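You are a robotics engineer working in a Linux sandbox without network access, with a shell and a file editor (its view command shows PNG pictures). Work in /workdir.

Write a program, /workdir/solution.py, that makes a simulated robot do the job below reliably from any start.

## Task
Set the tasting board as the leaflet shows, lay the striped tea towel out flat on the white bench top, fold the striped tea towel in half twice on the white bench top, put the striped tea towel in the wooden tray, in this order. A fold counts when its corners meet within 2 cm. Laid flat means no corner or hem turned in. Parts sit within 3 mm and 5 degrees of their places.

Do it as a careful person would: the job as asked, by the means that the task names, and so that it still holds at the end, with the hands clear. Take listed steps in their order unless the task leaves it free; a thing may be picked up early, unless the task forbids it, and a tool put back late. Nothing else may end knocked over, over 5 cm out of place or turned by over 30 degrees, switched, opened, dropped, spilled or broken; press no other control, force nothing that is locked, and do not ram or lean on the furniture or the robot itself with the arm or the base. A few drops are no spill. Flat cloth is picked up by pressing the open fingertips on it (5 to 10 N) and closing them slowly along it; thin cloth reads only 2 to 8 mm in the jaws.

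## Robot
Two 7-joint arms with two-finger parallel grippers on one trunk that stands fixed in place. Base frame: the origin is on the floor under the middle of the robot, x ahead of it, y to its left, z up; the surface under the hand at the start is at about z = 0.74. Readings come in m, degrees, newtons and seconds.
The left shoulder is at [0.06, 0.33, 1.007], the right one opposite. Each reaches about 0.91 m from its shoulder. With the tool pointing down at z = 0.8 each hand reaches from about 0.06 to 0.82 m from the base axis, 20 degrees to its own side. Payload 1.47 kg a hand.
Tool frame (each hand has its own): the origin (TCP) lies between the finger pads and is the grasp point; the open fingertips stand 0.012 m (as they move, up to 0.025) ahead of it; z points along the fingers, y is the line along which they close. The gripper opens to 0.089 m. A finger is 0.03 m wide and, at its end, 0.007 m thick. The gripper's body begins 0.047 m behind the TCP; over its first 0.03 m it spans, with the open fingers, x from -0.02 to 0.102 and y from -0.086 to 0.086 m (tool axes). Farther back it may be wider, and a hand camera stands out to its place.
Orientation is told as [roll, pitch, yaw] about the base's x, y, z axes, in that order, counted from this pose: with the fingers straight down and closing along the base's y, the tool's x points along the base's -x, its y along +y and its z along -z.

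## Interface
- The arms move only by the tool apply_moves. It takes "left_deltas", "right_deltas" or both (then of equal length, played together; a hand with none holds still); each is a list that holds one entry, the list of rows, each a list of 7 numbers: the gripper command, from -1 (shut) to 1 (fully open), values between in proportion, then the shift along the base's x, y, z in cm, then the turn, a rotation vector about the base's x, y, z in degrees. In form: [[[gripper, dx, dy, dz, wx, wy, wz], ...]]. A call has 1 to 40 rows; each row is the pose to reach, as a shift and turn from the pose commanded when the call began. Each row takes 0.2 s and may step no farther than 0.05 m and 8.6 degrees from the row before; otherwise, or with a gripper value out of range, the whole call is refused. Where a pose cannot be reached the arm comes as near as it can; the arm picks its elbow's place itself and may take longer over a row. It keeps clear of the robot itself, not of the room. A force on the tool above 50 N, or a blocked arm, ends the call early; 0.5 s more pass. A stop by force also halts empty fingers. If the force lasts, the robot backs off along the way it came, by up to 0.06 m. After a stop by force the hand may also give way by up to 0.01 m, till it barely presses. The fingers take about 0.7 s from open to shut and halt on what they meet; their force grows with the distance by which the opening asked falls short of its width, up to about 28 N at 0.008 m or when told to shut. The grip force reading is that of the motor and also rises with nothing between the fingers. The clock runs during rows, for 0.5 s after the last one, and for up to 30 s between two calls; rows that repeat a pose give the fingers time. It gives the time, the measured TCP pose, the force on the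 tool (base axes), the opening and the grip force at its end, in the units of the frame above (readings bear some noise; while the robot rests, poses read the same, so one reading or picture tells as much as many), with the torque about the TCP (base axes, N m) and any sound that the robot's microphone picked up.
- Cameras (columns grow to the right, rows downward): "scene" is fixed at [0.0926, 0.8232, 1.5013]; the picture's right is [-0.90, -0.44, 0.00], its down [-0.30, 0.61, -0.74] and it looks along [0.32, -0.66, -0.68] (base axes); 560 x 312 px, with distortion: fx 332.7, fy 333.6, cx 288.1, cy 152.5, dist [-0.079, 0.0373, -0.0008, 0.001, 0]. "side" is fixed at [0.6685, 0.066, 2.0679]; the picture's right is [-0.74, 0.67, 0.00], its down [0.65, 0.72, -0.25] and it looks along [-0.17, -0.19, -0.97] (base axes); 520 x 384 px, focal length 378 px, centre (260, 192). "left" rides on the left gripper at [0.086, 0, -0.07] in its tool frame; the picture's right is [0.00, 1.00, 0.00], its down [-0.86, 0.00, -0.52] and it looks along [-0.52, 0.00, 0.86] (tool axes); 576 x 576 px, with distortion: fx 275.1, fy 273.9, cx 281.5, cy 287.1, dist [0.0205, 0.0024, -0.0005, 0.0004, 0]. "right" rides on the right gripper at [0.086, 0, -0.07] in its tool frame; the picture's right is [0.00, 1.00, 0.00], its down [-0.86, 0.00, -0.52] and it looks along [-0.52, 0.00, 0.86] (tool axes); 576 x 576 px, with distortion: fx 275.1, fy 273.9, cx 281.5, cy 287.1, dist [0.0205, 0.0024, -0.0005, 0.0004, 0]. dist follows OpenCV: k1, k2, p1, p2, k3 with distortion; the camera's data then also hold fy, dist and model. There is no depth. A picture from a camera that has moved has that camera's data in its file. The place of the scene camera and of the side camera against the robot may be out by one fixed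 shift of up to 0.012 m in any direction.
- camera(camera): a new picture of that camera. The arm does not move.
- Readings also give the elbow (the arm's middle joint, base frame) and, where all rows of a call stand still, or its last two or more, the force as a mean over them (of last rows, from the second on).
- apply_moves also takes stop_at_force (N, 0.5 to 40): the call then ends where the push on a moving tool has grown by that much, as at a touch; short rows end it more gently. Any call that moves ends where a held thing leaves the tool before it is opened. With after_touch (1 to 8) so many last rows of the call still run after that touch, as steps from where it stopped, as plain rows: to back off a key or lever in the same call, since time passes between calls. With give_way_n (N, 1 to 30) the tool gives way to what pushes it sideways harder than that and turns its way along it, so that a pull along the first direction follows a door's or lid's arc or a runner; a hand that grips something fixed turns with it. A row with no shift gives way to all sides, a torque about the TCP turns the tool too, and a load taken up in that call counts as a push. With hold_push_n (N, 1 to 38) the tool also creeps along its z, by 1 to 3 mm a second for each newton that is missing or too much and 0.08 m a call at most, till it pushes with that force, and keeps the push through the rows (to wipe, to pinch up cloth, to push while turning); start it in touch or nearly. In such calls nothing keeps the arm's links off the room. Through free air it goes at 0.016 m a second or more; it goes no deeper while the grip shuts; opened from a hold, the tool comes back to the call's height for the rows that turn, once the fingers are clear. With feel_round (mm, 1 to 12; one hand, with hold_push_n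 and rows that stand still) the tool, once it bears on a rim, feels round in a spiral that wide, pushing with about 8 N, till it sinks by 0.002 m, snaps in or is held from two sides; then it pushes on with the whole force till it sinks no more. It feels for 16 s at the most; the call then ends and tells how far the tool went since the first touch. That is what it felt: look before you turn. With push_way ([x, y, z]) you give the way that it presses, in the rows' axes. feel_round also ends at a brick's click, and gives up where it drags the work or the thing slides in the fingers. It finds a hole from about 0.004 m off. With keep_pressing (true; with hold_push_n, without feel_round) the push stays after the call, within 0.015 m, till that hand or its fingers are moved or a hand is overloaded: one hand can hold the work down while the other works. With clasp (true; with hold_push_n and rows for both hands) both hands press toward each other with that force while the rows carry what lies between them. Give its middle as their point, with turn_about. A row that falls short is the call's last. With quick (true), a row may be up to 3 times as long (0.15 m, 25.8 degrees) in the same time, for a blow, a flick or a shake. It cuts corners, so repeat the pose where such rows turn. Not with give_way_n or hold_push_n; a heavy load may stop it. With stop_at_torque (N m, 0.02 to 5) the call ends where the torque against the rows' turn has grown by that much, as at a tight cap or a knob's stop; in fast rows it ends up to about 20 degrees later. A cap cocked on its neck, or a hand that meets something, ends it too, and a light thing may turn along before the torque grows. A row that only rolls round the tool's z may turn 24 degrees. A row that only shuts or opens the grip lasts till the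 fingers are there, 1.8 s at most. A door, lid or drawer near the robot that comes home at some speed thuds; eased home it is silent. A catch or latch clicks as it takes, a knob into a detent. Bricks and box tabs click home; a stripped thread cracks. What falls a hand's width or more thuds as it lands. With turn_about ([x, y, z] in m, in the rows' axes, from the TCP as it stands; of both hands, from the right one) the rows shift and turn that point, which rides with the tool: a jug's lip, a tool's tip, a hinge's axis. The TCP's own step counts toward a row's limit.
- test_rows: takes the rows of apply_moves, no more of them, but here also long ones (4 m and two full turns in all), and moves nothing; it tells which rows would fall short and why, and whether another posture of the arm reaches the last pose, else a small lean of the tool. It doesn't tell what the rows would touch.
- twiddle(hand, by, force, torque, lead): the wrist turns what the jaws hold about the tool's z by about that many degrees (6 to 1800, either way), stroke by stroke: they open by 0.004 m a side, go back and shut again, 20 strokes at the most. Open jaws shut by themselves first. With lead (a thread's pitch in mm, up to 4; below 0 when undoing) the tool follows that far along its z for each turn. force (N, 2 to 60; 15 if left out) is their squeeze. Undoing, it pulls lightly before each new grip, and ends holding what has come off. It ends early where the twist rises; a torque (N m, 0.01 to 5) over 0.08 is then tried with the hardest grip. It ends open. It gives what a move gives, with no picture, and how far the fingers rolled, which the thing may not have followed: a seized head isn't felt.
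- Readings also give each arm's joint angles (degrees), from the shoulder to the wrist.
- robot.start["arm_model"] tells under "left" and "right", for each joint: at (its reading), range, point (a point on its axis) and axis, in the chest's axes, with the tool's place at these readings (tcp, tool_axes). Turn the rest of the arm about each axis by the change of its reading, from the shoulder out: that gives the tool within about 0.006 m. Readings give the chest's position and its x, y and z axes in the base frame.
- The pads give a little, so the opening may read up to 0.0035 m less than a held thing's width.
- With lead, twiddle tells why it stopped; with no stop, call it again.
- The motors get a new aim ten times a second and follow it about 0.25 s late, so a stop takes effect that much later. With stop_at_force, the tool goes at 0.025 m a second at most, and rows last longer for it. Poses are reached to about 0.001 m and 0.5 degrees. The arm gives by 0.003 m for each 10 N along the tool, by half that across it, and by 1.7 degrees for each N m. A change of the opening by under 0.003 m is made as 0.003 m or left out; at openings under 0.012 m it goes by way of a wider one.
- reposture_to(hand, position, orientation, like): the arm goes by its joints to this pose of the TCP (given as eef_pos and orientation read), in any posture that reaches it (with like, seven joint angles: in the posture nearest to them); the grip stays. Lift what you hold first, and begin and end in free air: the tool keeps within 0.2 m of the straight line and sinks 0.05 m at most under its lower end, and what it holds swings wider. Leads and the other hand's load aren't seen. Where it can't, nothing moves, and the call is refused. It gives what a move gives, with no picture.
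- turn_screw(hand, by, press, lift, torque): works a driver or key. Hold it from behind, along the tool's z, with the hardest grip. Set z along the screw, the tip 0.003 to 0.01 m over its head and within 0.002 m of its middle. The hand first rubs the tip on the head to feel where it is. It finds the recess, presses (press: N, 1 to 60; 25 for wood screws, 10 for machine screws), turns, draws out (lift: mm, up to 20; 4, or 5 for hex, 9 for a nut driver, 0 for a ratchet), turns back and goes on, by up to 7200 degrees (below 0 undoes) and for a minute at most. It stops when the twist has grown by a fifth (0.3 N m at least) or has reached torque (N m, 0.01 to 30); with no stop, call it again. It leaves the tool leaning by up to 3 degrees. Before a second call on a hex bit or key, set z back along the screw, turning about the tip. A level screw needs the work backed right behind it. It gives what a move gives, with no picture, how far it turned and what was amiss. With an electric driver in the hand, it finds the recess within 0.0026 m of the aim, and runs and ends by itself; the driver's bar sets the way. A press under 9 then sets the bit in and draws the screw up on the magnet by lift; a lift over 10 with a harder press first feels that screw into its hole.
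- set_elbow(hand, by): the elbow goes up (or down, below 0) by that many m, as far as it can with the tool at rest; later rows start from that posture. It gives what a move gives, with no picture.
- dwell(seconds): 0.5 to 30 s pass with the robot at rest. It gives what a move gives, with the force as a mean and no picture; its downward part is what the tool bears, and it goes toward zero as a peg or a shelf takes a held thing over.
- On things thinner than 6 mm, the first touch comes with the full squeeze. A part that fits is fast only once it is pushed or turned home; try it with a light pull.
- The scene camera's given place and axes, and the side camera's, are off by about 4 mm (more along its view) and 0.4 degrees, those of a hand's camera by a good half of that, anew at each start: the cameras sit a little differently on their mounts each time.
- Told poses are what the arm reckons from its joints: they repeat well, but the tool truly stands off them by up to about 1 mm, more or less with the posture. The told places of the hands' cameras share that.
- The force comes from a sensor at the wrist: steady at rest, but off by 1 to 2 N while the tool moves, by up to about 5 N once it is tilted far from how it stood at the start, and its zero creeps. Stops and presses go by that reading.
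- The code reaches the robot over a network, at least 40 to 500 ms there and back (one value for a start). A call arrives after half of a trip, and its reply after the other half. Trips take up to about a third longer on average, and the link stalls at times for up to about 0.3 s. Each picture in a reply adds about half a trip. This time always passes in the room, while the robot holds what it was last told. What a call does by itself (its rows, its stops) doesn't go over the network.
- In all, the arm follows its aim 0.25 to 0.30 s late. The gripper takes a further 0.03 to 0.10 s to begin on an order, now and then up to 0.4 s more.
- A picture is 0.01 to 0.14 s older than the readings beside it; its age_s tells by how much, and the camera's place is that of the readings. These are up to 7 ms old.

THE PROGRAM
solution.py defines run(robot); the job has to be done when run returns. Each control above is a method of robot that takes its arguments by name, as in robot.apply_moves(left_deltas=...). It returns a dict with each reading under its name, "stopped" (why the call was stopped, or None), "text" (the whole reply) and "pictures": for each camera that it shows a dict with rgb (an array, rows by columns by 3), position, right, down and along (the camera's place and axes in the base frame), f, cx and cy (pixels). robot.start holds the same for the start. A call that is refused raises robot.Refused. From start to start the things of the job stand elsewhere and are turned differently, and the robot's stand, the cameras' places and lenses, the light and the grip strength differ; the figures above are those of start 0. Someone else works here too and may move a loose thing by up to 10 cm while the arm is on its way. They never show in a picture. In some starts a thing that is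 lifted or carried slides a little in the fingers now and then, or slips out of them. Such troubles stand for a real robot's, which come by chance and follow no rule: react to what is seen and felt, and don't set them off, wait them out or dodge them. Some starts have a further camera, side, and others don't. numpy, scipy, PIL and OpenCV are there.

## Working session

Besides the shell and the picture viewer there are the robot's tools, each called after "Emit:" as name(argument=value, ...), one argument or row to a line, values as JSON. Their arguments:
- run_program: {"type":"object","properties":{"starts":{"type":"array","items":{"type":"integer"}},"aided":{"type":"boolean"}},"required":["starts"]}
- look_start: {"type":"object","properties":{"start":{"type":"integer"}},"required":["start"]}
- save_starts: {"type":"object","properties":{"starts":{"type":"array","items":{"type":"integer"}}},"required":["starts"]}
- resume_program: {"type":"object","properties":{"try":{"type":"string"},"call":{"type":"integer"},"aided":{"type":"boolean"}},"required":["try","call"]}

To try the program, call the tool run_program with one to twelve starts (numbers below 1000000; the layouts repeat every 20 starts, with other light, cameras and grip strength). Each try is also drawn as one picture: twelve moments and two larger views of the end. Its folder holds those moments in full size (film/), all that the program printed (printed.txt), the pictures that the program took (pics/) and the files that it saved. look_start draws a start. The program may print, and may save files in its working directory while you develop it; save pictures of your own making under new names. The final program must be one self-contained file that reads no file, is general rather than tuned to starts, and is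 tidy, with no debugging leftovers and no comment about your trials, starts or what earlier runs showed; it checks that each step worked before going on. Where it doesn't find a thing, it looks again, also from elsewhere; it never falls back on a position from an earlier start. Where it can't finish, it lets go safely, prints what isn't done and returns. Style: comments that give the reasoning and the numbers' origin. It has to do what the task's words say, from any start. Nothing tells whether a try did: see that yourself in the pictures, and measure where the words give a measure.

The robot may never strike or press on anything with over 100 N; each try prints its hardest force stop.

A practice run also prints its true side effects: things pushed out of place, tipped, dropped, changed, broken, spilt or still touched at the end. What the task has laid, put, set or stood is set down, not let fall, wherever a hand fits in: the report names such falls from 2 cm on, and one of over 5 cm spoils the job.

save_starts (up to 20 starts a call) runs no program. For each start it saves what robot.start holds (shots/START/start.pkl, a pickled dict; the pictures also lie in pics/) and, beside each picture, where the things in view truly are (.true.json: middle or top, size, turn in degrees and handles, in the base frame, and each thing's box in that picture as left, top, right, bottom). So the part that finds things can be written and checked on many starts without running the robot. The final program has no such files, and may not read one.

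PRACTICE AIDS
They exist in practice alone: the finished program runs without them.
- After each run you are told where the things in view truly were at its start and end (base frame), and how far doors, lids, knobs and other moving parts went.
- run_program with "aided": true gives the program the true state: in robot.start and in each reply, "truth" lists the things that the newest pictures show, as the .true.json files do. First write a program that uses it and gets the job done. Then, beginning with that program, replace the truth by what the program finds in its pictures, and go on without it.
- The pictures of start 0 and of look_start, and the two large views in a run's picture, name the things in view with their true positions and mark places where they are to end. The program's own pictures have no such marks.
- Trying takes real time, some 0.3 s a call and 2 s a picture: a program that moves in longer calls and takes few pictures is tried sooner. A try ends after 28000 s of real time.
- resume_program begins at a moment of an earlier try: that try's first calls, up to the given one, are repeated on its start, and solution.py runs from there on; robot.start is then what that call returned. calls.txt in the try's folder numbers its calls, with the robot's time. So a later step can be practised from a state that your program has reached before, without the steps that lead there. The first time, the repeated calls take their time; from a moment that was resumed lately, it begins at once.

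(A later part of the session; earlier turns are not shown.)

```bash
cd /workdir && cat src/10_motion.py src/35_bench.py dev/dbg.py dev/draw.py
```

```text
from collections import namedtuple

import numpy as np
import cv2
from scipy.optimize import least_squares
from scipy.spatial.transform import Rotation

HANDS = ("left", "right")
SHOULDER = {"left": np.array([0.06, 0.33]), "right": np.array([0.06, -0.33])}
TOOL_DOWN = np.diag([-1.0, 1.0, -1.0])   # tool axes (columns) at orientation 0, 0, 0
FULL_GAP = 0.089
NEAREST, FARTHEST = 0.14, 0.618          # stretch() with the elbow well inside its limits
AROUND = np.array([(np.cos(a), np.sin(a)) for a in np.radians(range(0, 360, 5))])


class Failed(Exception):
    """A step that could not be done, even after its retries."""


def unit(v):
    v = np.asarray(v, float)
    return v / max(np.linalg.norm(v), 1e-9)


def heading(v):
    return np.degrees(np.arctan2(v[1], v[0]))


def direction(degrees):
    return np.array([np.cos(np.radians(degrees)), np.sin(np.radians(degrees))])


def left_of(v):
    return np.array([-v[1], v[0]])


def wrap(degrees):
    return (degrees + 180.0) % 360.0 - 180.0


def dist(a, b):
    return float(np.linalg.norm(np.asarray(a, float) - b))


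class Pose:
    """A hand's place, yaw, lean and opening.

    The yaw is not wrapped, so that it also says which way round the wrist turns. The lean is
    a level vector: the way in which the fingertips swing out of the vertical, in degrees.
    """

    def __init__(self, xy, z, yaw, lean=(0.0, 0.0), gap=FULL_GAP):
        self.xy = np.array(xy[:2], float)
        self.z, self.yaw, self.gap = float(z), float(yaw), float(gap)
        self.lean = np.array(lean, float)

    def but(self, **changes):
        fields = dict(xy=self.xy, z=self.z, yaw=self.yaw, lean=self.lean, gap=self.gap)
        return Pose(**{**fields, **changes})

    def toward(self, other, t):
        return Pose(*(a + t * (b - a) for a, b in zip(self._fields(), other._fields())))

    def _fields(self):
        return self.xy, self.z, self.yaw, self.lean, self.gap

    @property
    def pos(self):
        return np.array([*self.xy, self.z])

    @property
    def rot(self):
        tilt = Rotation.from_rotvec([self.lean[1], -self.lean[0], 0.0], degrees=True)
        return tilt * Rotation.from_euler("z", self.yaw, degrees=True)

    @property
    def axes(self):
        return self.rot.as_matrix() @ TOOL_DOWN


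def mid_yaw(hand, xy):
    """The yaw at which the last joint is mid-range: the camera side faces away from the shoulder."""
    return 180.0 + heading(np.asarray(xy[:2]) - SHOULDER[hand])


def wind(hand, xy, yaw):
    """The same yaw, wound so that the last joint has it within its range."""
    return mid_yaw(hand, xy) + wrap(yaw - mid_yaw(hand, xy))


def hand_balls(hand, pose):
    """Balls (x, y, z, radius) that cover a hand, its wrist and the near part of its forearm."""
    jaw = pose.gap / 2
    # In tool axes, from the gripper's data and from side views of one hand by the other.
    balls = [(0.093, 0, -0.085, 0.022), (0.06, 0, -0.11, 0.014),      # camera and stalk
             (-0.04, 0, -0.105, 0.026),                               # box on the back
             (0, 0, -0.18, 0.045), (0, 0, -0.25, 0.055)]              # wrist
    for side in (1, -1):
        balls += [(0, side * (jaw + 0.005), 0.003, 0.018), (0, side * (jaw + 0.012), -0.035, 0.02),
                  (0, side * (jaw + 0.027), -0.07, 0.018),            # finger and knuckle
                  (0, side * 0.028, -0.076, 0.03), (0, side * 0.018, -0.13, 0.04)]   # body
    balls = np.array(balls)
    balls[:, :3] = pose.pos + balls[:, :3] @ pose.axes.T
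    # The forearm comes from the shoulder's side and passes the wrist on its right.
    back = np.append(unit(SHOULDER[hand] - balls[4, :2]), 0.0)
    right, up = np.append(left_of(back), 0.0), np.array([0.0, 0.0, 1.0])
    arm = [balls[4, :3] + b * back + r * right + u * up
           for b, r, u in ((0.076, 0, 0), (0.076, 0.05, 0), (0.16, 0.04, 0.04), (0.24, 0, 0.07))]
    return np.vstack([balls, np.column_stack([arm, np.full(len(arm), 0.052)])])


def room_between(left, right):
    """The narrowest gap between the two hands at these poses."""
    a, b = hand_balls("left", left), hand_balls("right", right)
    return (np.linalg.norm(a[:, None, :3] - b[:, :3], axis=2) - a[:, None, 3] - b[:, 3]).min()


def stretch(hand, pose):
    """How far the wrist's bend is from the shoulder; 0.645 m at most for a straight arm."""
    wrist = pose.pos - 0.247 * pose.axes[:, 2]
    return np.linalg.norm(wrist - np.append(SHOULDER[hand], 1.007)) - 0.076


def hand_points(pose):
    """Points on those parts of a hand that come nearest to things on the bench."""
    jaw, tip = pose.gap / 2, fingertip(pose.gap)
    finger = ((0.0, tip), (0.007, tip), (0.012, 0.0), (0.02, -0.02), (0.03, -0.035), (0.042, -0.047))
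    points = [(x, side * (jaw + out), z) for out, z in finger
              for x in (-0.015, 0.0, 0.015) for side in (1, -1)]
    points += [(x, y, -0.06) for x in (-0.03, 0.03, 0.06, 0.085, 0.11) for y in (-0.025, 0.0, 0.025)]
    points += [(x, y, z) for x, y in 0.065 * AROUND[::6] for z in (-0.085, -0.2)]
    return pose.pos + np.array(points) @ pose.axes.T


def fingertip(gap):
    """How far the fingertips stand ahead of the TCP: 12 mm when open, 25 mm when near shut."""
    return np.interp(gap, (0.03, 0.05, 0.07, FULL_GAP), (0.025, 0.024, 0.02, 0.012))


def in_reach(hand, pose, way=None):
    """The pose, leaned as little as will bring its wrist within the arm's range."""
    outward = unit(pose.xy - SHOULDER[hand])
    way = outward if way is None else np.asarray(way, float)
    if stretch(hand, pose) < NEAREST:
        way = -outward
    for degrees in range(0, 71, 2):
        leaned = pose.but(lean=pose.lean + degrees * way)
        if NEAREST <= stretch(hand, leaned) <= FARTHEST:
            break
    return leaned


class Arms:
    """Absolute moves on top of the robot's relative rows."""

    def __init__(self, robot):
        self.robot = robot
        self.reply = robot.start
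        self.mount = {h: np.zeros(6) for h in HANDS}
        self.pose = {h: self.measured(h) for h in HANDS}

    def measured(self, hand):
        pos = self.reply[hand + "_eef_pos"]
        rot = Rotation.from_euler("xyz", self.reply[hand + "_orientation"], degrees=True)
        fingers = rot.apply([0.0, 0.0, -1.0])
        lean = unit(fingers[:2]) * np.degrees(np.arccos(np.clip(-fingers[2], -1, 1)))
        yaw = (Pose(pos, 0, 0, lean).rot.inv() * rot).as_euler("xyz", degrees=True)[2]
        # The last joint's reading tells the winding; the two arms count it in mirrored senses.
        joint = self.reply[hand + "_joint angles"][6] * (1 if hand == "left" else -1)
        near = mid_yaw(hand, pos) + joint
        return Pose(pos, pos[2], near + wrap(yaw - near), lean, self.gap(hand))

    def gap(self, hand):
        return self.reply[hand + "_finger_gap"]

    def force(self, hand):
        return np.array(self.reply.get(hand + "_mean force") or self.reply[hand + "_force"])

    def load(self, hand):
        """The force and the torque on the tool."""
        return np.array([self.force(hand), self.reply[hand + "_ft_torque"]])

    def _rows(self, paths):
        args = {}
        for hand, path in paths.items():
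            start, rows, last = self.pose[hand], [], np.zeros(3)
            for pose in path:
                turn = (pose.rot * start.rot.inv()).as_rotvec(degrees=True)
                other = turn - 360.0 * unit(turn)   # the same turn, told the long way round
                last = turn if dist(turn, last) <= dist(other, last) else other
                grip = np.clip(2 * pose.gap / FULL_GAP - 1, -1, 1)
                rows.append([float(v) for v in (grip, *(100 * (pose.pos - start.pos)), *last)])
            args[hand + "_deltas"] = [rows]
        return args

    def play(self, paths, **options):
        """Plays one pose a row for each hand. True if every hand got to its last pose."""
        count = len(next(iter(paths.values())))
        for first in range(0, count, 40):
            part = {h: p[first:first + 40] for h, p in paths.items()}
            self.reply = self.robot.apply_moves(**self._rows(part), **options)
            arrived = self.reply["stopped"] is None
            for hand, path in part.items():
                want, got = path[-1], self.measured(hand)
                # The hand trails its aim by up to 3 mm as a call ends; more means that the
                # robot has dropped the aim, and its rows then count from where the hand is.
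                off = (dist(want.pos, got.pos) > 0.005
                       or (want.rot * got.rot.inv()).magnitude() > np.radians(3))
                if off or self.reply["stopped"] or "hold_push_n" in options:
                    want = got.but(gap=want.gap)
                self.pose[hand] = want
                arrived = arrived and not off
            if not arrived:
                return False
        return True

    def trace(self, ways, step=0.04, turn=8.0, rest=0):
        """Rows through each hand's waypoints, the hands in step, easing in and out."""
        ways = {h: [self.pose[h]] + (w if isinstance(w, list) else [w]) for h, w in ways.items()}
        legs = len(next(iter(ways.values()))) - 1
        cost = [max(max(dist(w[i].pos, w[i + 1].pos) / step,
                        (abs(w[i].yaw - w[i + 1].yaw) + dist(w[i].lean, w[i + 1].lean)) / turn,
                        1e-3) for w in ways.values()) for i in range(legs)]
        marks = np.concatenate([[0.0], np.cumsum(cost)])
        count = int(np.ceil(marks[-1])) + (1 if marks[-1] > 0.5 else 0)
        speed = np.ones(count)
        speed[[0, -1]] = 0.5
        stations = np.interp(np.cumsum(speed) / speed.sum() * marks[-1], marks, range(legs + 1))
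        paths = {}
        for hand, w in ways.items():
            legs_at = np.minimum(stations.astype(int), legs - 1)
            path = [w[i].toward(w[i + 1], s - i).but(gap=w[i + 1].gap)
                    for i, s in zip(legs_at, stations)]
            paths[hand] = path + [path[-1]] * rest
        return paths

    def move(self, ways, step=0.045, turn=8.0, rest=0, **options):
        """Follows the waypoints, unless that would bring the two hands together."""
        paths = self.trace(ways, step, turn, rest)
        count = len(next(iter(paths.values())))
        poses = {h: paths.get(h, [self.pose[h]] * count) for h in HANDS}
        room = min(map(room_between, poses["left"], poses["right"]))
        if room < min(-0.005, room_between(self.pose["left"], self.pose["right"]) - 0.002):
            raise Failed("the hands would meet")
        return self.play(paths, **options)

    def settle(self, poses):
        """Brings hands in free air to within 0.3 mm of these poses' heights.

        After a press, the robot's aim lies a few millimetres beyond the pose that it told.
        """
        for _ in range(3):
            self.move(poses, rest=2)
            self.pose.update({h: self.pose[h].but(z=self.measured(h).z) for h in poses})
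            if all(abs(self.pose[h].z - p.z) < 0.0003 for h, p in poses.items()):
                break

    def grip(self, gaps):
        """Moves the fingers alone; such a row lasts till they are there."""
        self.play({h: [self.pose[h].but(gap=gap)] * 2 for h, gap in gaps.items()})

    def elbow_is_out(self, hand):
        """With the elbow swung far out, the first joint meets its stop on inward reaches."""
        return abs(self.reply[hand + "_joint angles"][2]) > 40

    def repose(self, hand, joints):
        """Keeps the hand's pose, in the posture nearest to these joint angles."""
        try:
            self.reply = self.robot.reposture_to(hand=hand, position=self.reply[hand + "_eef_pos"],
                                                 orientation=self.reply[hand + "_orientation"], like=joints)
        except self.robot.Refused:
            return   # nothing has moved, and the present posture mostly serves too
        self.pose[hand] = self.measured(hand)

    def picture(self, hand):
        pic = self.robot.camera(camera=hand)["pictures"][hand]
        pic = {**pic, **{k: np.array(pic[k], float) for k in ("position", "right", "down", "along")}}
        return {**remounted(pic, self.mount[hand]), "gap": self.gap(hand)}


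class Part:
    def __init__(self, kind, xy, foot_z):
        self.kind, self.xy, self.foot_z = kind, xy, foot_z

    @property
    def block(self):
        return Block(self.xy, self.foot_z + self.kind.height, radius=0.0295)


class Bench:
    """Where things stand, as last seen, and the looks that keep it up to date."""

    def __init__(self, arms):
        self.arms = arms
        self.tray = self.board = self.edge = self.leaflet = None
        self.parts = []

    def blocks(self, without=None):
        known = [self.tray, self.board, *(self.leaflet or [])]
        return [b for b in known if b] + [p.block for p in self.parts if p is not without]

    def clearance(self, points, without=None):
        return min([b.clearance(points) for b in self.blocks(without)], default=1.0)

    def rise(self, hands, z=CLEAR_Z):
        """Lifts these hands straight up, if they are lower than z."""
        low = {h: in_reach(h, self.arms.pose[h].but(z=z)) for h in hands
               if self.arms.pose[h].z < z - 0.005}
        if low:
            self.arms.move(low)

    def travel(self, poses, rest=0):
        """Takes empty hands to these poses, over everything that stands on the bench."""
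        self.rise(poses)
        for z in np.arange(CLEAR_Z, 1.09, 0.035):
            ways = {h: [in_reach(h, p.but(z=max(p.z, z))) for p in (self.arms.pose[h], goal)]
                    for h, goal in poses.items()}
            if all(self.clearance(hand_points(a.toward(b, t))) > 0.01
                   for a, b in ways.values() for t in np.linspace(0.1, 0.9, 9)):
                break
        self.arms.move({h: way + [in_reach(h, poses[h])] for h, way in ways.items()}, rest=rest)

    def look_at(self, hand, xy, z, yaw):
        """A picture with xy some 12 degrees off straight down, mid-way in the free field."""
        ahead = CAMERA_OUT - 0.21 * (z + CAMERA_UP - BENCH_Z)
        self.travel({hand: Pose(xy + ahead * direction(yaw), z, yaw)}, rest=2)
        return self.arms.picture(hand)

    def survey(self):
        # Both cameras turn inward: that is the short way round from the start, at a height
        # above the leaflet.
        self.arms.move({h: in_reach(h, p.but(z=1.08, gap=FULL_GAP)) for h, p in self.arms.pose.items()})
        self.travel({"left": Pose((0.43, 0.12), 1.08, 90), "right": Pose((0.43, -0.42), 1.08, 270)}, 2)
        self.find_tray(self.arms.picture("right"))
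        for count, pic in enumerate(self.left_views()):
            if count and self.board and self.edge and self.leaflet and self.all_parts_seen():
                break
        if not (self.board and self.edge):
            raise Failed("the board or the bench's edge was not found")
        # With no leaflet in sight, nothing behind the board counts as free.
        self.leaflet = self.leaflet or [Block(self.board.xy + (0.29, 0.0), 1.0, (0.3, 0.6))]

    def left_views(self):
        """Pictures of the left part of the bench from ever new places, each taken in."""
        for xy, z, yaw in (((0.43, 0.12), 1.08, 90), ((0.43, 0.36), 1.08, 90), ((0.55, 0.25), 1.06, 30),
                           ((0.42, -0.05), 1.04, 90), ((0.35, 0.2), 1.0, 180), ((0.35, 0.42), 1.0, 180),
                           ((0.58, 0.4), 1.03, 180), ((0.56, 0.12), 1.03, 180)):
            self.travel({"left": Pose(xy, z, yaw)}, rest=2)
            pic = self.arms.picture("left")
            self.board = find_board(pic) or self.board
            self.edge = self.edge or find_front_edge(pic, self.tray)
            if self.board:
                self.leaflet = self.leaflet or find_leaflet(pic, self.board)
            if self.leaflet:
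                self.note_parts(pic)
            yield pic

    def find_tray(self, pic):
        for y in (-0.55, -0.35, -0.6, -0.45):
            tray, whole = find_tray(pic)
            if whole:
                self.tray = tray
                return
            pic = self.look_at("right", tray.xy if tray else np.array([0.45, y]), 1.08,
                               self.arms.pose["right"].yaw)
        raise Failed("the tray was not found")

    def note_parts(self, pic, centre=None, reach=0.45):
        """Takes in the loose parts that this picture shows."""
        for kind in (BOWL, CUP, LID):
            for xy in find_rings(pic, kind, BENCH_Z, centre, reach):
                # The leaflet has prints of all parts: whatever is seen through it is not there.
                sight = np.linspace(pic["position"], (*xy, BENCH_Z + kind.rim), 30)
                if self.board.beside(xy) > 0.01 and all(b.clearance(sight) > 0 for b in self.leaflet):
                    self.note(Part(kind, xy, BENCH_Z))

    def note(self, part):
        """A part replaces whatever was thought to stand in its place."""
        self.parts = [p for p in self.parts
                      if dist(p.xy, part.xy) > 0.04 or p.foot_z + 0.03 < part.foot_z] + [part]

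    def all_parts_seen(self):
        kinds = [p.kind for p in self.parts]
        return CUP in kinds and LID in kinds and kinds.count(BOWL) >= 3

# ---------------- development only ----------------
import time as _time, pickle as _pickle
_T0=_time.time(); _LOG=[]; _N=[0]
def log(*a):
    with open('log.txt','a') as f: f.write(' '.join(np.array2string(x,precision=4,suppress_small=True) if isinstance(x,np.ndarray) else (f'{x:.4g}' if isinstance(x,float) else str(x)) for x in a)+'\n')
def truth(r,name): return [t for t in (r.get('truth') or []) if t['name']==name]
class Spy:
    def __init__(s,robot):
        s.r=robot; s.start=robot.start; s.Refused=robot.Refused; s.n=0; s.truth=robot.start.get('truth')
        if 'left_eef_pos' not in s.start: s.start={**s.start,**s.dwell(seconds=0.5)}
    def __getattr__(s,name):
        f=getattr(s.r,name)
        def g(**kw):
            r=f(**kw); s.n+=1
            if r.get('truth'): s.truth=r['truth']
            if name=='camera':
                c=kw['camera']; p=r['pictures'][c]
                _pickle.dump({'pic':{k:v for k,v in p.items() if k!='rgb'},'truth':r.get('truth'),'r':{k:v for k,v in r.items() if k not in('pictures','truth','text')}},open(f'c{s.n:03d}_{c}.pkl','wb'))
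                log(f'  #{s.n} camera {c}')
            elif name=='test_rows':
                if 'fall short' in r['text']: log(f'  #{s.n} test',r['text'][:260])
            else:
                hs=[h for h in HANDS if h+'_deltas' in kw] or ([kw['hand']] if 'hand' in kw else [])
                extra=[l for l in r['text'].split('\n') if not l.startswith(('clock','left_','right_','chest','left joints','right joints'))]
                o={k:v for k,v in kw.items() if 'deltas' not in k}
                t=truth(r,'striped tea towel')
                log(f"  #{s.n} {r['clock']:.1f}s/{_time.time()-_T0:.0f} {name[:5]}",o or '',*[f"{h[0]} n{len(kw.get(h+'_deltas',[[]])[0])} {r[h+'_eef_pos']} {r[h+'_orientation']} F{r.get(h+'_mean force') or r[h+'_force']} g{r[h+'_finger_gap']}/{r[h+'_gripper_force']} J{[int(j) for j in r[h+'_joint angles']]}" for h in hs],*[e[:230] for e in extra], ('\n        T '+str(t[0]['own_corners'])+' '+str(t[0]['lies_open'])+' '+str(t[0]['top_z'])) if t and globals().get('LOGT') else '')
            return r
        return g
TN={'brewing cup':'brewing cup','lid':'china lid','bowl':'tasting bowl'}
def near(A,kind,xy):
    T=[t for t in A.robot.truth or [] if t['name']==TN[kind.name]]
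    if T:
        t=min(T,key=lambda t:dist(t['centre'][:2],xy)); log('      true',np.array(t['centre'][:2])-xy,'foot',t['foot_top_z'][0],'tilt',t['tilt'])
def tlog(S):
    for t in S.truth or []:
        if t['name'] in('tasting board','brewing cup','china lid','tasting bowl'): log('   true',t['name'],t['centre'],t.get('yaw'),t.get('tilt'),t.get('foot_top_z'))
def draw_view(V,tips=(),C=None,extra=(),txt=''):
    P=V.plan; o=np.clip(P.colour*190,0,255).astype(np.uint8)[...,::-1].copy(); o[~P.seen]//=2
    o=np.ascontiguousarray(o[::-1,::-1]); H,W=o.shape[:2]
    px=lambda q:(int(W-1-(q[1]-P.low[1])/P.cell),int(H-1-(q[0]-P.low[0])/P.cell))
    for t in tips:
        cv2.line(o,px(t.xy),px(t.xy+0.015*t.inward),(0,255,0),2); cv2.putText(o,f'{100*t.match:.0f}',px(t.xy-0.022*t.inward+[-.006,.012]),0,0.6,(0,110,0) if not t.is_open else (200,0,200),2)
    if C is not None:
        for k,c in enumerate(C): cv2.circle(o,px(c),4,(0,0,255),-1); cv2.putText(o,str(k),px(c),0,0.7,(0,0,255),2)
    for q in extra: cv2.circle(o,px(q),10,(255,255,255),2)
    o=o[130:-130,70:-70].copy(); cv2.putText(o,txt,(3,o.shape[0]-8),0,0.8,(0,0,255),2)
    return o
def tw(W):
    t=truth({'truth':W.arms.robot.truth},'striped tea towel'); return t[0] if t else None
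def tsum(W):
    t=tw(W)
    if not t: return ''
    C=np.array(t['own_corners']); S=[dist(C[i,:2],C[j,:2]) for i,j in ((0,1),(2,3),(1,2),(3,0),(0,2),(1,3))]
    return f"open {t['lies_open']} top {t['top_z']} d{[int(round(1e3*x)) for x in S]} z{[int(round(1e3*z-740)) for z in C[:,2]]}".replace(', ',' ')
_K=[0]
def dlook(W,V):
    if not V.found: return log("LOOK nothing")
    _K[0]+=1; t=tw(W)
    cv2.imwrite(f'o{_K[0]:02d}.jpg',draw_view(V,V.tips() if V.found and V.area<0.1 else (),t and t['own_corners'],txt=str(t and t['lies_open'])))
    log('LOOK',_K[0],'call',W.arms.robot.n,tsum(W),'area',V.area,'' if V.whole else 'NOT WHOLE')
def dwhich(W,*spots):
    t=tw(W)
    if t:
        C=np.array(t['own_corners'])[:,:2]
        log('   is',*[f'c{np.argmin(np.linalg.norm(C-s,axis=1))}@{1e3*np.linalg.norm(C-s,axis=1).min():.0f}' for s in spots])
def dcorners(W,corners):
    t=tw(W)
    if t:
        C=np.array(t['own_corners'])[:,:2]
        log('   corner errors',*[tuple(int(round(1e3*v)) for v in c-C[np.argmin(np.linalg.norm(C-c,axis=1))]) for c in corners])
def dhang(W):
    t=tw(W)
    if t:
        C=np.array(t['own_corners']); m=C.mean(0)
        log('   corners',np.round(m,3),*[str(tuple(int(round(1e3*v)) for v in c-m)).replace(' ','') for c in C])
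def save_bench(B):
    _pickle.dump((B.tray.__dict__,B.board.__dict__,B.edge,[b.__dict__ for b in B.leaflet],[(p.kind.name,p.xy,p.foot_z) for p in B.parts],B.arms.mount),open('bench.pkl','wb'))
def load_bench(B,data):
    import base64
    tray,board,B.edge,leaf,parts,B.arms.mount=_pickle.loads(base64.b64decode(data))
    blk=lambda d:Block(d['xy'],d['top'],d['size'],d['yaw'],d['radius'])
    B.tray,B.board,B.leaflet=blk(tray),blk(board),[blk(d) for d in leaf]
    B.parts=[Part({k.name:k for k in (CUP,LID,BOWL)}[n],xy,z) for n,xy,z in parts]
PAR={}
def snap(A,name,hs=('right',)):
    for h in hs:
        p=A.picture(h); cv2.imwrite(f'z{name}{h[0]}.jpg',p['rgb'][200:480,130:440,::-1])
def report(W,v,name):
    t=tw(W); C=np.array(t['own_corners']) if t else np.zeros((4,3))
    D=lambda i,j:int(round(1e3*dist(C[i],C[j])))
    log('RES',name,'pairs',D(0,3),D(1,2),'all',max(D(i,j) for i in range(4) for j in range(4)),'fit',np.round(1e3*v.rectangle().size),'box',np.round(1e3*Block.round_outline(v.outline,0).size)); dhang(W)
def big(A,name,hand='left'):
    p=A.picture(hand); cv2.imwrite(f'z{name}{hand[0]}.jpg',cv2.resize(p['rgb'][270:420,170:400,::-1],None,fx=2,fy=2,interpolation=cv2.INTER_CUBIC))
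def frame(W,o,u,v):
    R=np.array([[*u,0],[*v,0],[0,0,1]]).T
    def rel(name):
        t=tw(W)
        if not t: return
        C=np.array(t['own_corners']); c=np.append(C[:,:2].mean(0) if o is None else o,0.74)
        log('LOOK',name,*[str(tuple(int(round(x)) for x in 1e3*(q-c)@R)).replace(' ','') for q in C])
    return rel
```

```bash
cd /workdir && cat dev/mock.py dev/kin.py dev/ld.py dev/rs.sh dev/ts.sh dev/tl.sh dev/bb.sh mk.sh; ls runs | tail -80 | tr '\n' ' '; ls runs/*/bench.pkl | wc -l
```

```text
import sys,traceback; sys.path.insert(0,'/workdir/dev')
from ld import *
G={'log':lambda *a:None,'dlook':lambda *a:None,'dwhich':lambda *a:None,'near':lambda *a:None,'dhang':lambda *a:None,'dcorners':lambda *a:None,'snap':lambda *a:None,'big':lambda *a:None,'tsum':lambda *a:'','frame':lambda *a:(lambda *b:None),'PAR':dict(rounds=2,tmax=700,flat=0.011,taut=1.2,pull=1.5,ups=(0.004,0.003),ov=0.009,gap3=0.07,inside=0.035,roll=6,push3=5,high=0.1,push=12,strip=0.04,over=0.0,strip3=0.038)}
load_src(G); globals().update({k:v for k,v in G.items() if k[0]!='_'})
class Mock:
    def __init__(s,pics,rng):
        s.pics,s.rng=pics,rng; s.A=None; s.n=0
        s.P={'left':Pose((0.5,0.2),0.85,130),'right':Pose((0.43,-0.42),1.08,270)}; s.start=s.rep(None)
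    def rep(s,stopped):
        r={'stopped':stopped,'text':'','clock':0}
        for h,p in s.P.items():
            r[h+'_eef_pos']=list(p.pos); r[h+'_orientation']=list(p.rot.as_euler('xyz',degrees=True)); r[h+'_force']=[0,0,0]
            r[h+'_finger_gap']=p.gap if p.gap>0 else s.rng.choice([0.0025,0.0],p=[1,0] if len(sys.argv)>3 else [.985,.015]); r[h+'_joint angles']=[0]*6+[(p.yaw-mid_yaw(h,p.xy))*(1 if h=='left' else -1)]
        return r
    def camera(s,camera): return {'pictures':{camera:s.pics[s.rng.integers(len(s.pics))]}}
    def apply_moves(s,**kw):
        s.n+=1; k=-1; stopped=None
        for h in s.paths:
            R=np.array([[0]*7]+kw[h+'_deltas'][0]); rot=Rotation.from_rotvec(R[:,4:],degrees=True)
            if np.linalg.norm(np.diff(R[:,1:4],axis=0),axis=1).max()>5 or np.degrees((rot[1:]*rot[:-1].inv()).magnitude().max())>8.6: raise RuntimeError('refused')
        if 'stop_at_force' in kw and len(s.paths)==2:
            want=s.rng.choice([0.26,0.26,0.35,0.46]); sp=[dist(a.xy,b.xy) for a,b in zip(*s.paths.values())]; k=int(np.argmin(np.abs(np.array(sp)-want))); stopped='f'
        for h,p in s.paths.items():
            s.P[h]=p[k]
            for q in p[:k if k>0 else None]:
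                if abs(q.yaw-mid_yaw(h,q.xy))>172: s.warn('yaw '+h)
                if stretch(h,q)>0.645: s.warn('far '+h)
                if stretch(h,q)<0.11: s.warn('near '+h)
            c=[b.clearance(np.vstack([hand_points(q) for q in p])) for b in s.B.blocks()]
            if min(c)<0.004: s.warn('hit '+h+str(np.argmin(c))+(' %.3f '%min(c)+str(np.round(s.B.edge,2)) if np.argmin(c) else ''))
        return s.rep(stopped)
    def warn(s,w):
        f=[x.name for x in traceback.extract_stack() if x.filename=='<string>']; W[(w,'/'.join(f[0:5]))]=W.get((w,'/'.join(f[0:5])),0)+1
W={}
def make(run,rng,pics):
    M=Mock(pics,rng); A=Arms(M); B=Bench(A); M.B=B
    rows=A._rows
    def spy(paths): M.paths=paths; return rows(paths)
    A._rows=spy
    tray,board,B.edge,leaf,parts,A.mount=pickle.load(open(run+'/bench.pkl','rb'))
    blk=lambda d:Block(d['xy'],d['top'],d['size'],d['yaw'],d['radius'])
    B.tray,B.board,B.leaflet=blk(tray),blk(board),[blk(d) for d in leaf]
    B.parts=[Part({k.name:k for k in (CUP,LID,BOWL)}[n],xy,z) for n,xy,z in parts]
    return B
def hemlay(B):
    W=TowelSpreader(B); W.hands.park('left'); W.see('right',W.lane); W.grips={}
    for fl in (0.,180.):
        W.hands.park('right'); assert W.take('left',Tip(W.origin+(0.05,0.33),direction(-45),0.9,direction(0) if fl else direction(-90),direction(-90) if fl else direction(0)),None); W.hands.park('right')
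        W.trail('left') if 0 else None
        assert W.take('right',Tip(W.origin+(0.3,0.05),direction(135),0.3),direction(135))
        line=W.lift(Line.through(W.arms.pose,{h:g.flip for h,g in W.grips.items()})).but(span=0.44); W.hands.follow([line.holding(HANG_Z)])
        W.lay(line,0.16,[(0.33,0.26),(0.25,0.2),(0.06,0.035)]); W.let_go('right'); W.see('right',W.origin+(0.2,0.17))
        assert W.take('right',Tip(W.origin+(0.28,0.23),direction(180),0.9,direction(233),direction(143)),None)
        line=W.lift(Line.through(W.arms.pose,{h:g.hem_flip for h,g in W.grips.items()})).but(span=0.23)
        W.lay_away(line) if PAR['first']=='away' else (W.lay(line,W.middle,[(0.43, 0.385), (0.32, 0.325), (0.03, 0.04), (-0.035, 0.02)]),W.hands.release(HANDS))
        W.bench.rise(HANDS); W.hands.park('left'); W.see('right',W.lane); W.grips={}
def folds(B):
    W=TowelSpreader(B); F=TowelFolder(W); W.hands.park('left'); W.see('right',W.lane)
    C=np.array(sorted(Block(W.lane,0,(0.395,0.294)).corners,key=lambda c:heading(c-W.lane)))
    W.draw_on(type('V',(),{'rectangle':lambda s:Block(W.lane-(0.04,0),0,(0.294,0.31),90)})()); W.bench.rise(HANDS); W.hands.park('left'); W.see('right',W.lane)
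    W.look=lambda:(W.bench.rise(HANDS),W.hands.park('left'),W.see('right',W.lane),type('V',(),{'quadrangle':lambda s:C+[(0.01,0),(0,0),(0,0),(0,0)]})())[-1]; F.square_up(C+[(0,0),(0,0),(0,0),(0.01,0)]); F.hem_edge=lambda hem,out:hem
    F.fold_first(C); W.bench.rise(HANDS); W.hands.park('left'); W.see('right',W.lane)
    way=F.fold_second(Block(c:=W.origin+(max(0.2,0.5-W.origin[0]),0.2),0,(0.197,0.294),60)); W.bench.rise(HANDS); W.hands.park('left'); W.see('right',W.lane)
    F.carry(Block(c+0.073*way,0,(0.147,0.197),heading(way)),way)
if __name__=='__main__':
  for run in sorted(glob.glob('runs/'+sys.argv[1]+'*')):
    if not os.path.exists(run+'/bench.pkl'): continue
    pics=[p for n,c,p,d in load_run(run) if c=='right'][1:]
    for seed in range(int(sys.argv[2])):
        B=make(run,np.random.default_rng(seed),pics)
        try: eval(sys.argv[3] if len(sys.argv)>3 else 'TowelSpreader(B).spread_out()')
        except Failed as e:
            if 'lie flat' not in str(e): print(run,seed,e,'/'.join(x.name for x in traceback.extract_tb(e.__traceback__)[1:]))
        except Exception: print(run,seed,traceback.format_exc()[-900:])
  for k,v in W.items(): print(k,v)
import pickle,numpy as np
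from scipy.spatial.transform import Rotation as Rot
from scipy.optimize import least_squares
M=pickle.load(open('/workdir/shots/0/start.pkl','rb'))['arm_model']
DOWN=np.diag([-1.,1,-1])
def rodr(a,t):
    K=np.array([[0,-a[2],a[1]],[a[2],0,-a[0]],[-a[1],a[0],0]]); return np.eye(3)+np.sin(t)*K+(1-np.cos(t))*K@K
def fk(h,q):
    m=M[h]; R=np.eye(3); t=np.array([0,0,1.007]); P=[];A=[]
    for a,p,q0,qi in zip(m['axis'],m['point'],m['at'],q):
        a=np.array(a)/np.linalg.norm(a); p=np.array(p)
        P.append(R@p+t); A.append(R@a)
        Ri=rodr(a,np.radians(qi-q0)); t=t+R@(p-Ri@p); R=R@Ri
    return R@np.array(m['tcp'])+t, R@np.array(m['tool_axes']).T, np.array(P), np.array(A)
def ik(h,p,rot,q0,it=60):
    Rt=rot.as_matrix()@DOWN; lo,hi=np.array(M[h]['range']).T; q=np.array(q0,float)
    for _ in range(it):
        x,R,P,A=fk(h,q); e=np.r_[p-x,0.3*Rot.from_matrix(Rt@R.T).as_rotvec()]
        if np.linalg.norm(e)<3e-4: return q,0
        J=np.r_[np.cross(A,x-P).T,0.3*A.T]
        for _ in range(2):
            dq=np.degrees(J.T@np.linalg.solve(J@J.T+1e-4*np.eye(6),e))
            bad=((q<=lo+1)&(dq<0))|((q>=hi-1)&(dq>0)); J[:,bad]=0
            if not bad.any(): break
        dq*=min(1,15/np.abs(dq).max()); q=np.clip(q+dq,lo+1,hi-1)
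    return q,np.linalg.norm(e)
def rpy(r=0,p=0,y=0): return Rot.from_euler('xyz',[r,p,y],degrees=True)
if __name__=='__main__':
    print(fk('right',[93.7, -20.3, -67.9, 116.7, -10.0, 87.3, -148.4])[0], fk('left',[-4.0, -13.8, 13.5, 177.0, 6.2, -13.1, -176.5])[0])
    for z,pitch in ((0.765,0),(0.765,20),(0.765,-20),(0.9,0),(1.05,0),(1.05,-30),(1.15,0),(1.15,-30)):
        print('z',z,'pitch',pitch,end=': ')
        ok=[]
        for r in np.arange(0.1,0.95,0.02):
            q,e=ik('left',np.array([0.06+r,0.33,z]),rpy(0,pitch,0)*rpy(0,0,120),[0,0,0,110,0,70,-60])
            if e==0: ok.append(r)
        print(round(min(ok),2),round(max(ok),2))
    for y in (0,90,180,270): print(y,ik('left',np.array([0.5,0.33,0.8]),rpy(0,0,y),[0,0,0,110,0,70,-170+y])[0].round(),ik('right',np.array([0.5,-0.33,0.8]),rpy(0,0,-y),[0,0,0,110,0,70,-170+y])[0].round())
import pickle,glob,json,cv2,numpy as np,os,re
def load_run(run):
    """list of (n,cam,pic,meta) in order"""
    out=[]
    pk=sorted(glob.glob(run+'/c[0-9]*_*.pkl'),key=lambda f:int(re.findall(r'/c(\d+)_',f)[0]))
    pics=sorted([f for f in glob.glob(run+'/pics/*.png') if not os.path.basename(f).startswith('000_')],key=lambda f:int(os.path.basename(f).split('_')[0]))
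    J=[(f,json.load(open(f[:-4]+'.json'))) for f in pics]; j=0
    for f in pk:
        d=pickle.load(open(f,'rb')); cam=f[:-4].split('_')[-1]; p=d['pic']
        while j<len(J) and not (J[j][0].endswith(cam+'.png') and np.allclose(J[j][1]['position'],p['position'],atol=2e-4)): j+=1
        if j==len(J): break
        p['gap']=d['r'].get(cam+'_finger_gap',0.089)
        for k in ('position','right','down','along'): p[k]=np.array(p[k],float)
        p['rgb']=cv2.imread(J[j][0])[...,::-1].copy(); j+=1
        out.append((int(re.findall(r'/c(\d+)_',f)[0]),cam,p,d))
    return out

def load_src(G):
    exec(''.join(open(f).read() for f in sorted(glob.glob('/workdir/src/[1-8]*.py'))),G)
#!/bin/bash
# digest + montage of the last run
cd /workdir; R=$(ls -d runs/* | tail -1 | sed 's/runs.//; s/_start.*//'); date +%T; dev/tl.sh $R | sed 's/corners \[[^]]*\]/\n  C/g; s/ call [0-9]*//; s/ d\[[^]]*\] z\[[^]]*\] area [0-9.]*//' | grep -v "^TOWEL\|^---"; python3 dev/vw.py $R ${1:-6} ${2:-0.85} "${@:3}" 2>/dev/null
#!/bin/bash
# very short digest
for r in $(ls -d /workdir/runs/$1_* | sed 's/.*start//' | sort -n); do /workdir/dev/tl.sh $1_start$r | sed -e 's/ top [0-9.]* / /; s/ area [0-9.]*//; s/call [0-9]* //; s/pinched/p/g; s/ d\[.*\] z\[[^]]*\]//; s/LOOK //; s/open //; s/ yaw [-0-9]*//g; s/NOT WHOLE/NW/; s/take //; s/trail/tr/g; s/ is / /; s/p 0.00/p/g; s/span 0./S/; s/ 125 0//; s/faults/F/; s/TOWEL origin.*//; s/^--- [0-9]*_start/#/' | cut -c1-${2:-90} | paste -sd'|' | cut -c1-${3:-900}; done
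#!/bin/bash
# towel-stage digest
case $1 in *_start*) G=/workdir/runs/$1;; *) G="/workdir/runs/$1*";; esac
for r in $G; do echo "--- $(basename $r)"; python3 - "$r/log.txt" <<'P'
import sys,re
t=open(sys.argv[1]).read()
t=t[t.find('TOWEL'):] if 'TOWEL' in t else t[-600:]
t=re.sub(r'\n \[',' [',t); t=re.sub(r'\[ +','[',t); t=re.sub(r' +\]',']',t)
out=''
if 'Traceback' in t:
    k=t.find('Traceback'); tb=t[k:].strip().split('\n'); t=t[:k]+'\nLOOK!! '+' | '.join(x.strip() for x in tb[-4:] if '~~' not in x and '^^' not in x)
for l in t.split('\n'):
    if l.startswith('  #'):
        if out.count('!!')<2 and re.search('passed its limit|out of reach|blocked|fall short',l): out+='\n     !!'+re.sub(r'J\[.*?\]|stops so far.*? N|\(the readings.*','',l)[:250]+'\n    '
    elif l and not l.startswith('        T') and l!='faults None': out+=('\n' if l.startswith('LOOK') else ' ')+re.sub(' +',' ',l.strip())[:260]
print(out.strip())
P
done
#!/bin/bash
# bb.sh RUN -> dev/_bench.py
echo "BENCH_DATA='$(base64 -w0 /workdir/runs/$1/bench.pkl)'" > /workdir/dev/_bench.py
#!/bin/bash
cd /workdir; cat src/[1-8]*.py dev/dbg.py "$@" > solution.py; python3 -m py_compile solution.py
026_start14 026_start17 026_start18 026_start4 026_start5 026_start8 027_start13 028_start13 029_start13 030_start13 031_start0 031_start1 031_start10 031_start13 031_start14 031_start17 031_start18 031_start3 031_start4 031_start5 031_start8 031_start9 032_start0 032_start1 032_start10 032_start13 032_start14 032_start17 032_start18 032_start3 032_start4 032_start5 032_start8 032_start9 033_start8 034_start8 035_start8 036_start8 037_start8 038_start8 039_start8 040_start8 041_start8 042_start8 043_start8 044_start8 045_start8 046_start8 047_start8 048_start8 049_start0 049_start1 049_start10 049_start11 049_start2 049_start3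 049_start4 049_start5 049_start6 049_start7 049_start8 049_start9 050_start8 051_start8 052_start8 053_start8 054_start8 055_start8 056_start8 057_start8 058_start8 059_start8 060_start8 061_start8 062_start8 063_start8 064_start8 065_start8 066_start8 067_start8 89
```

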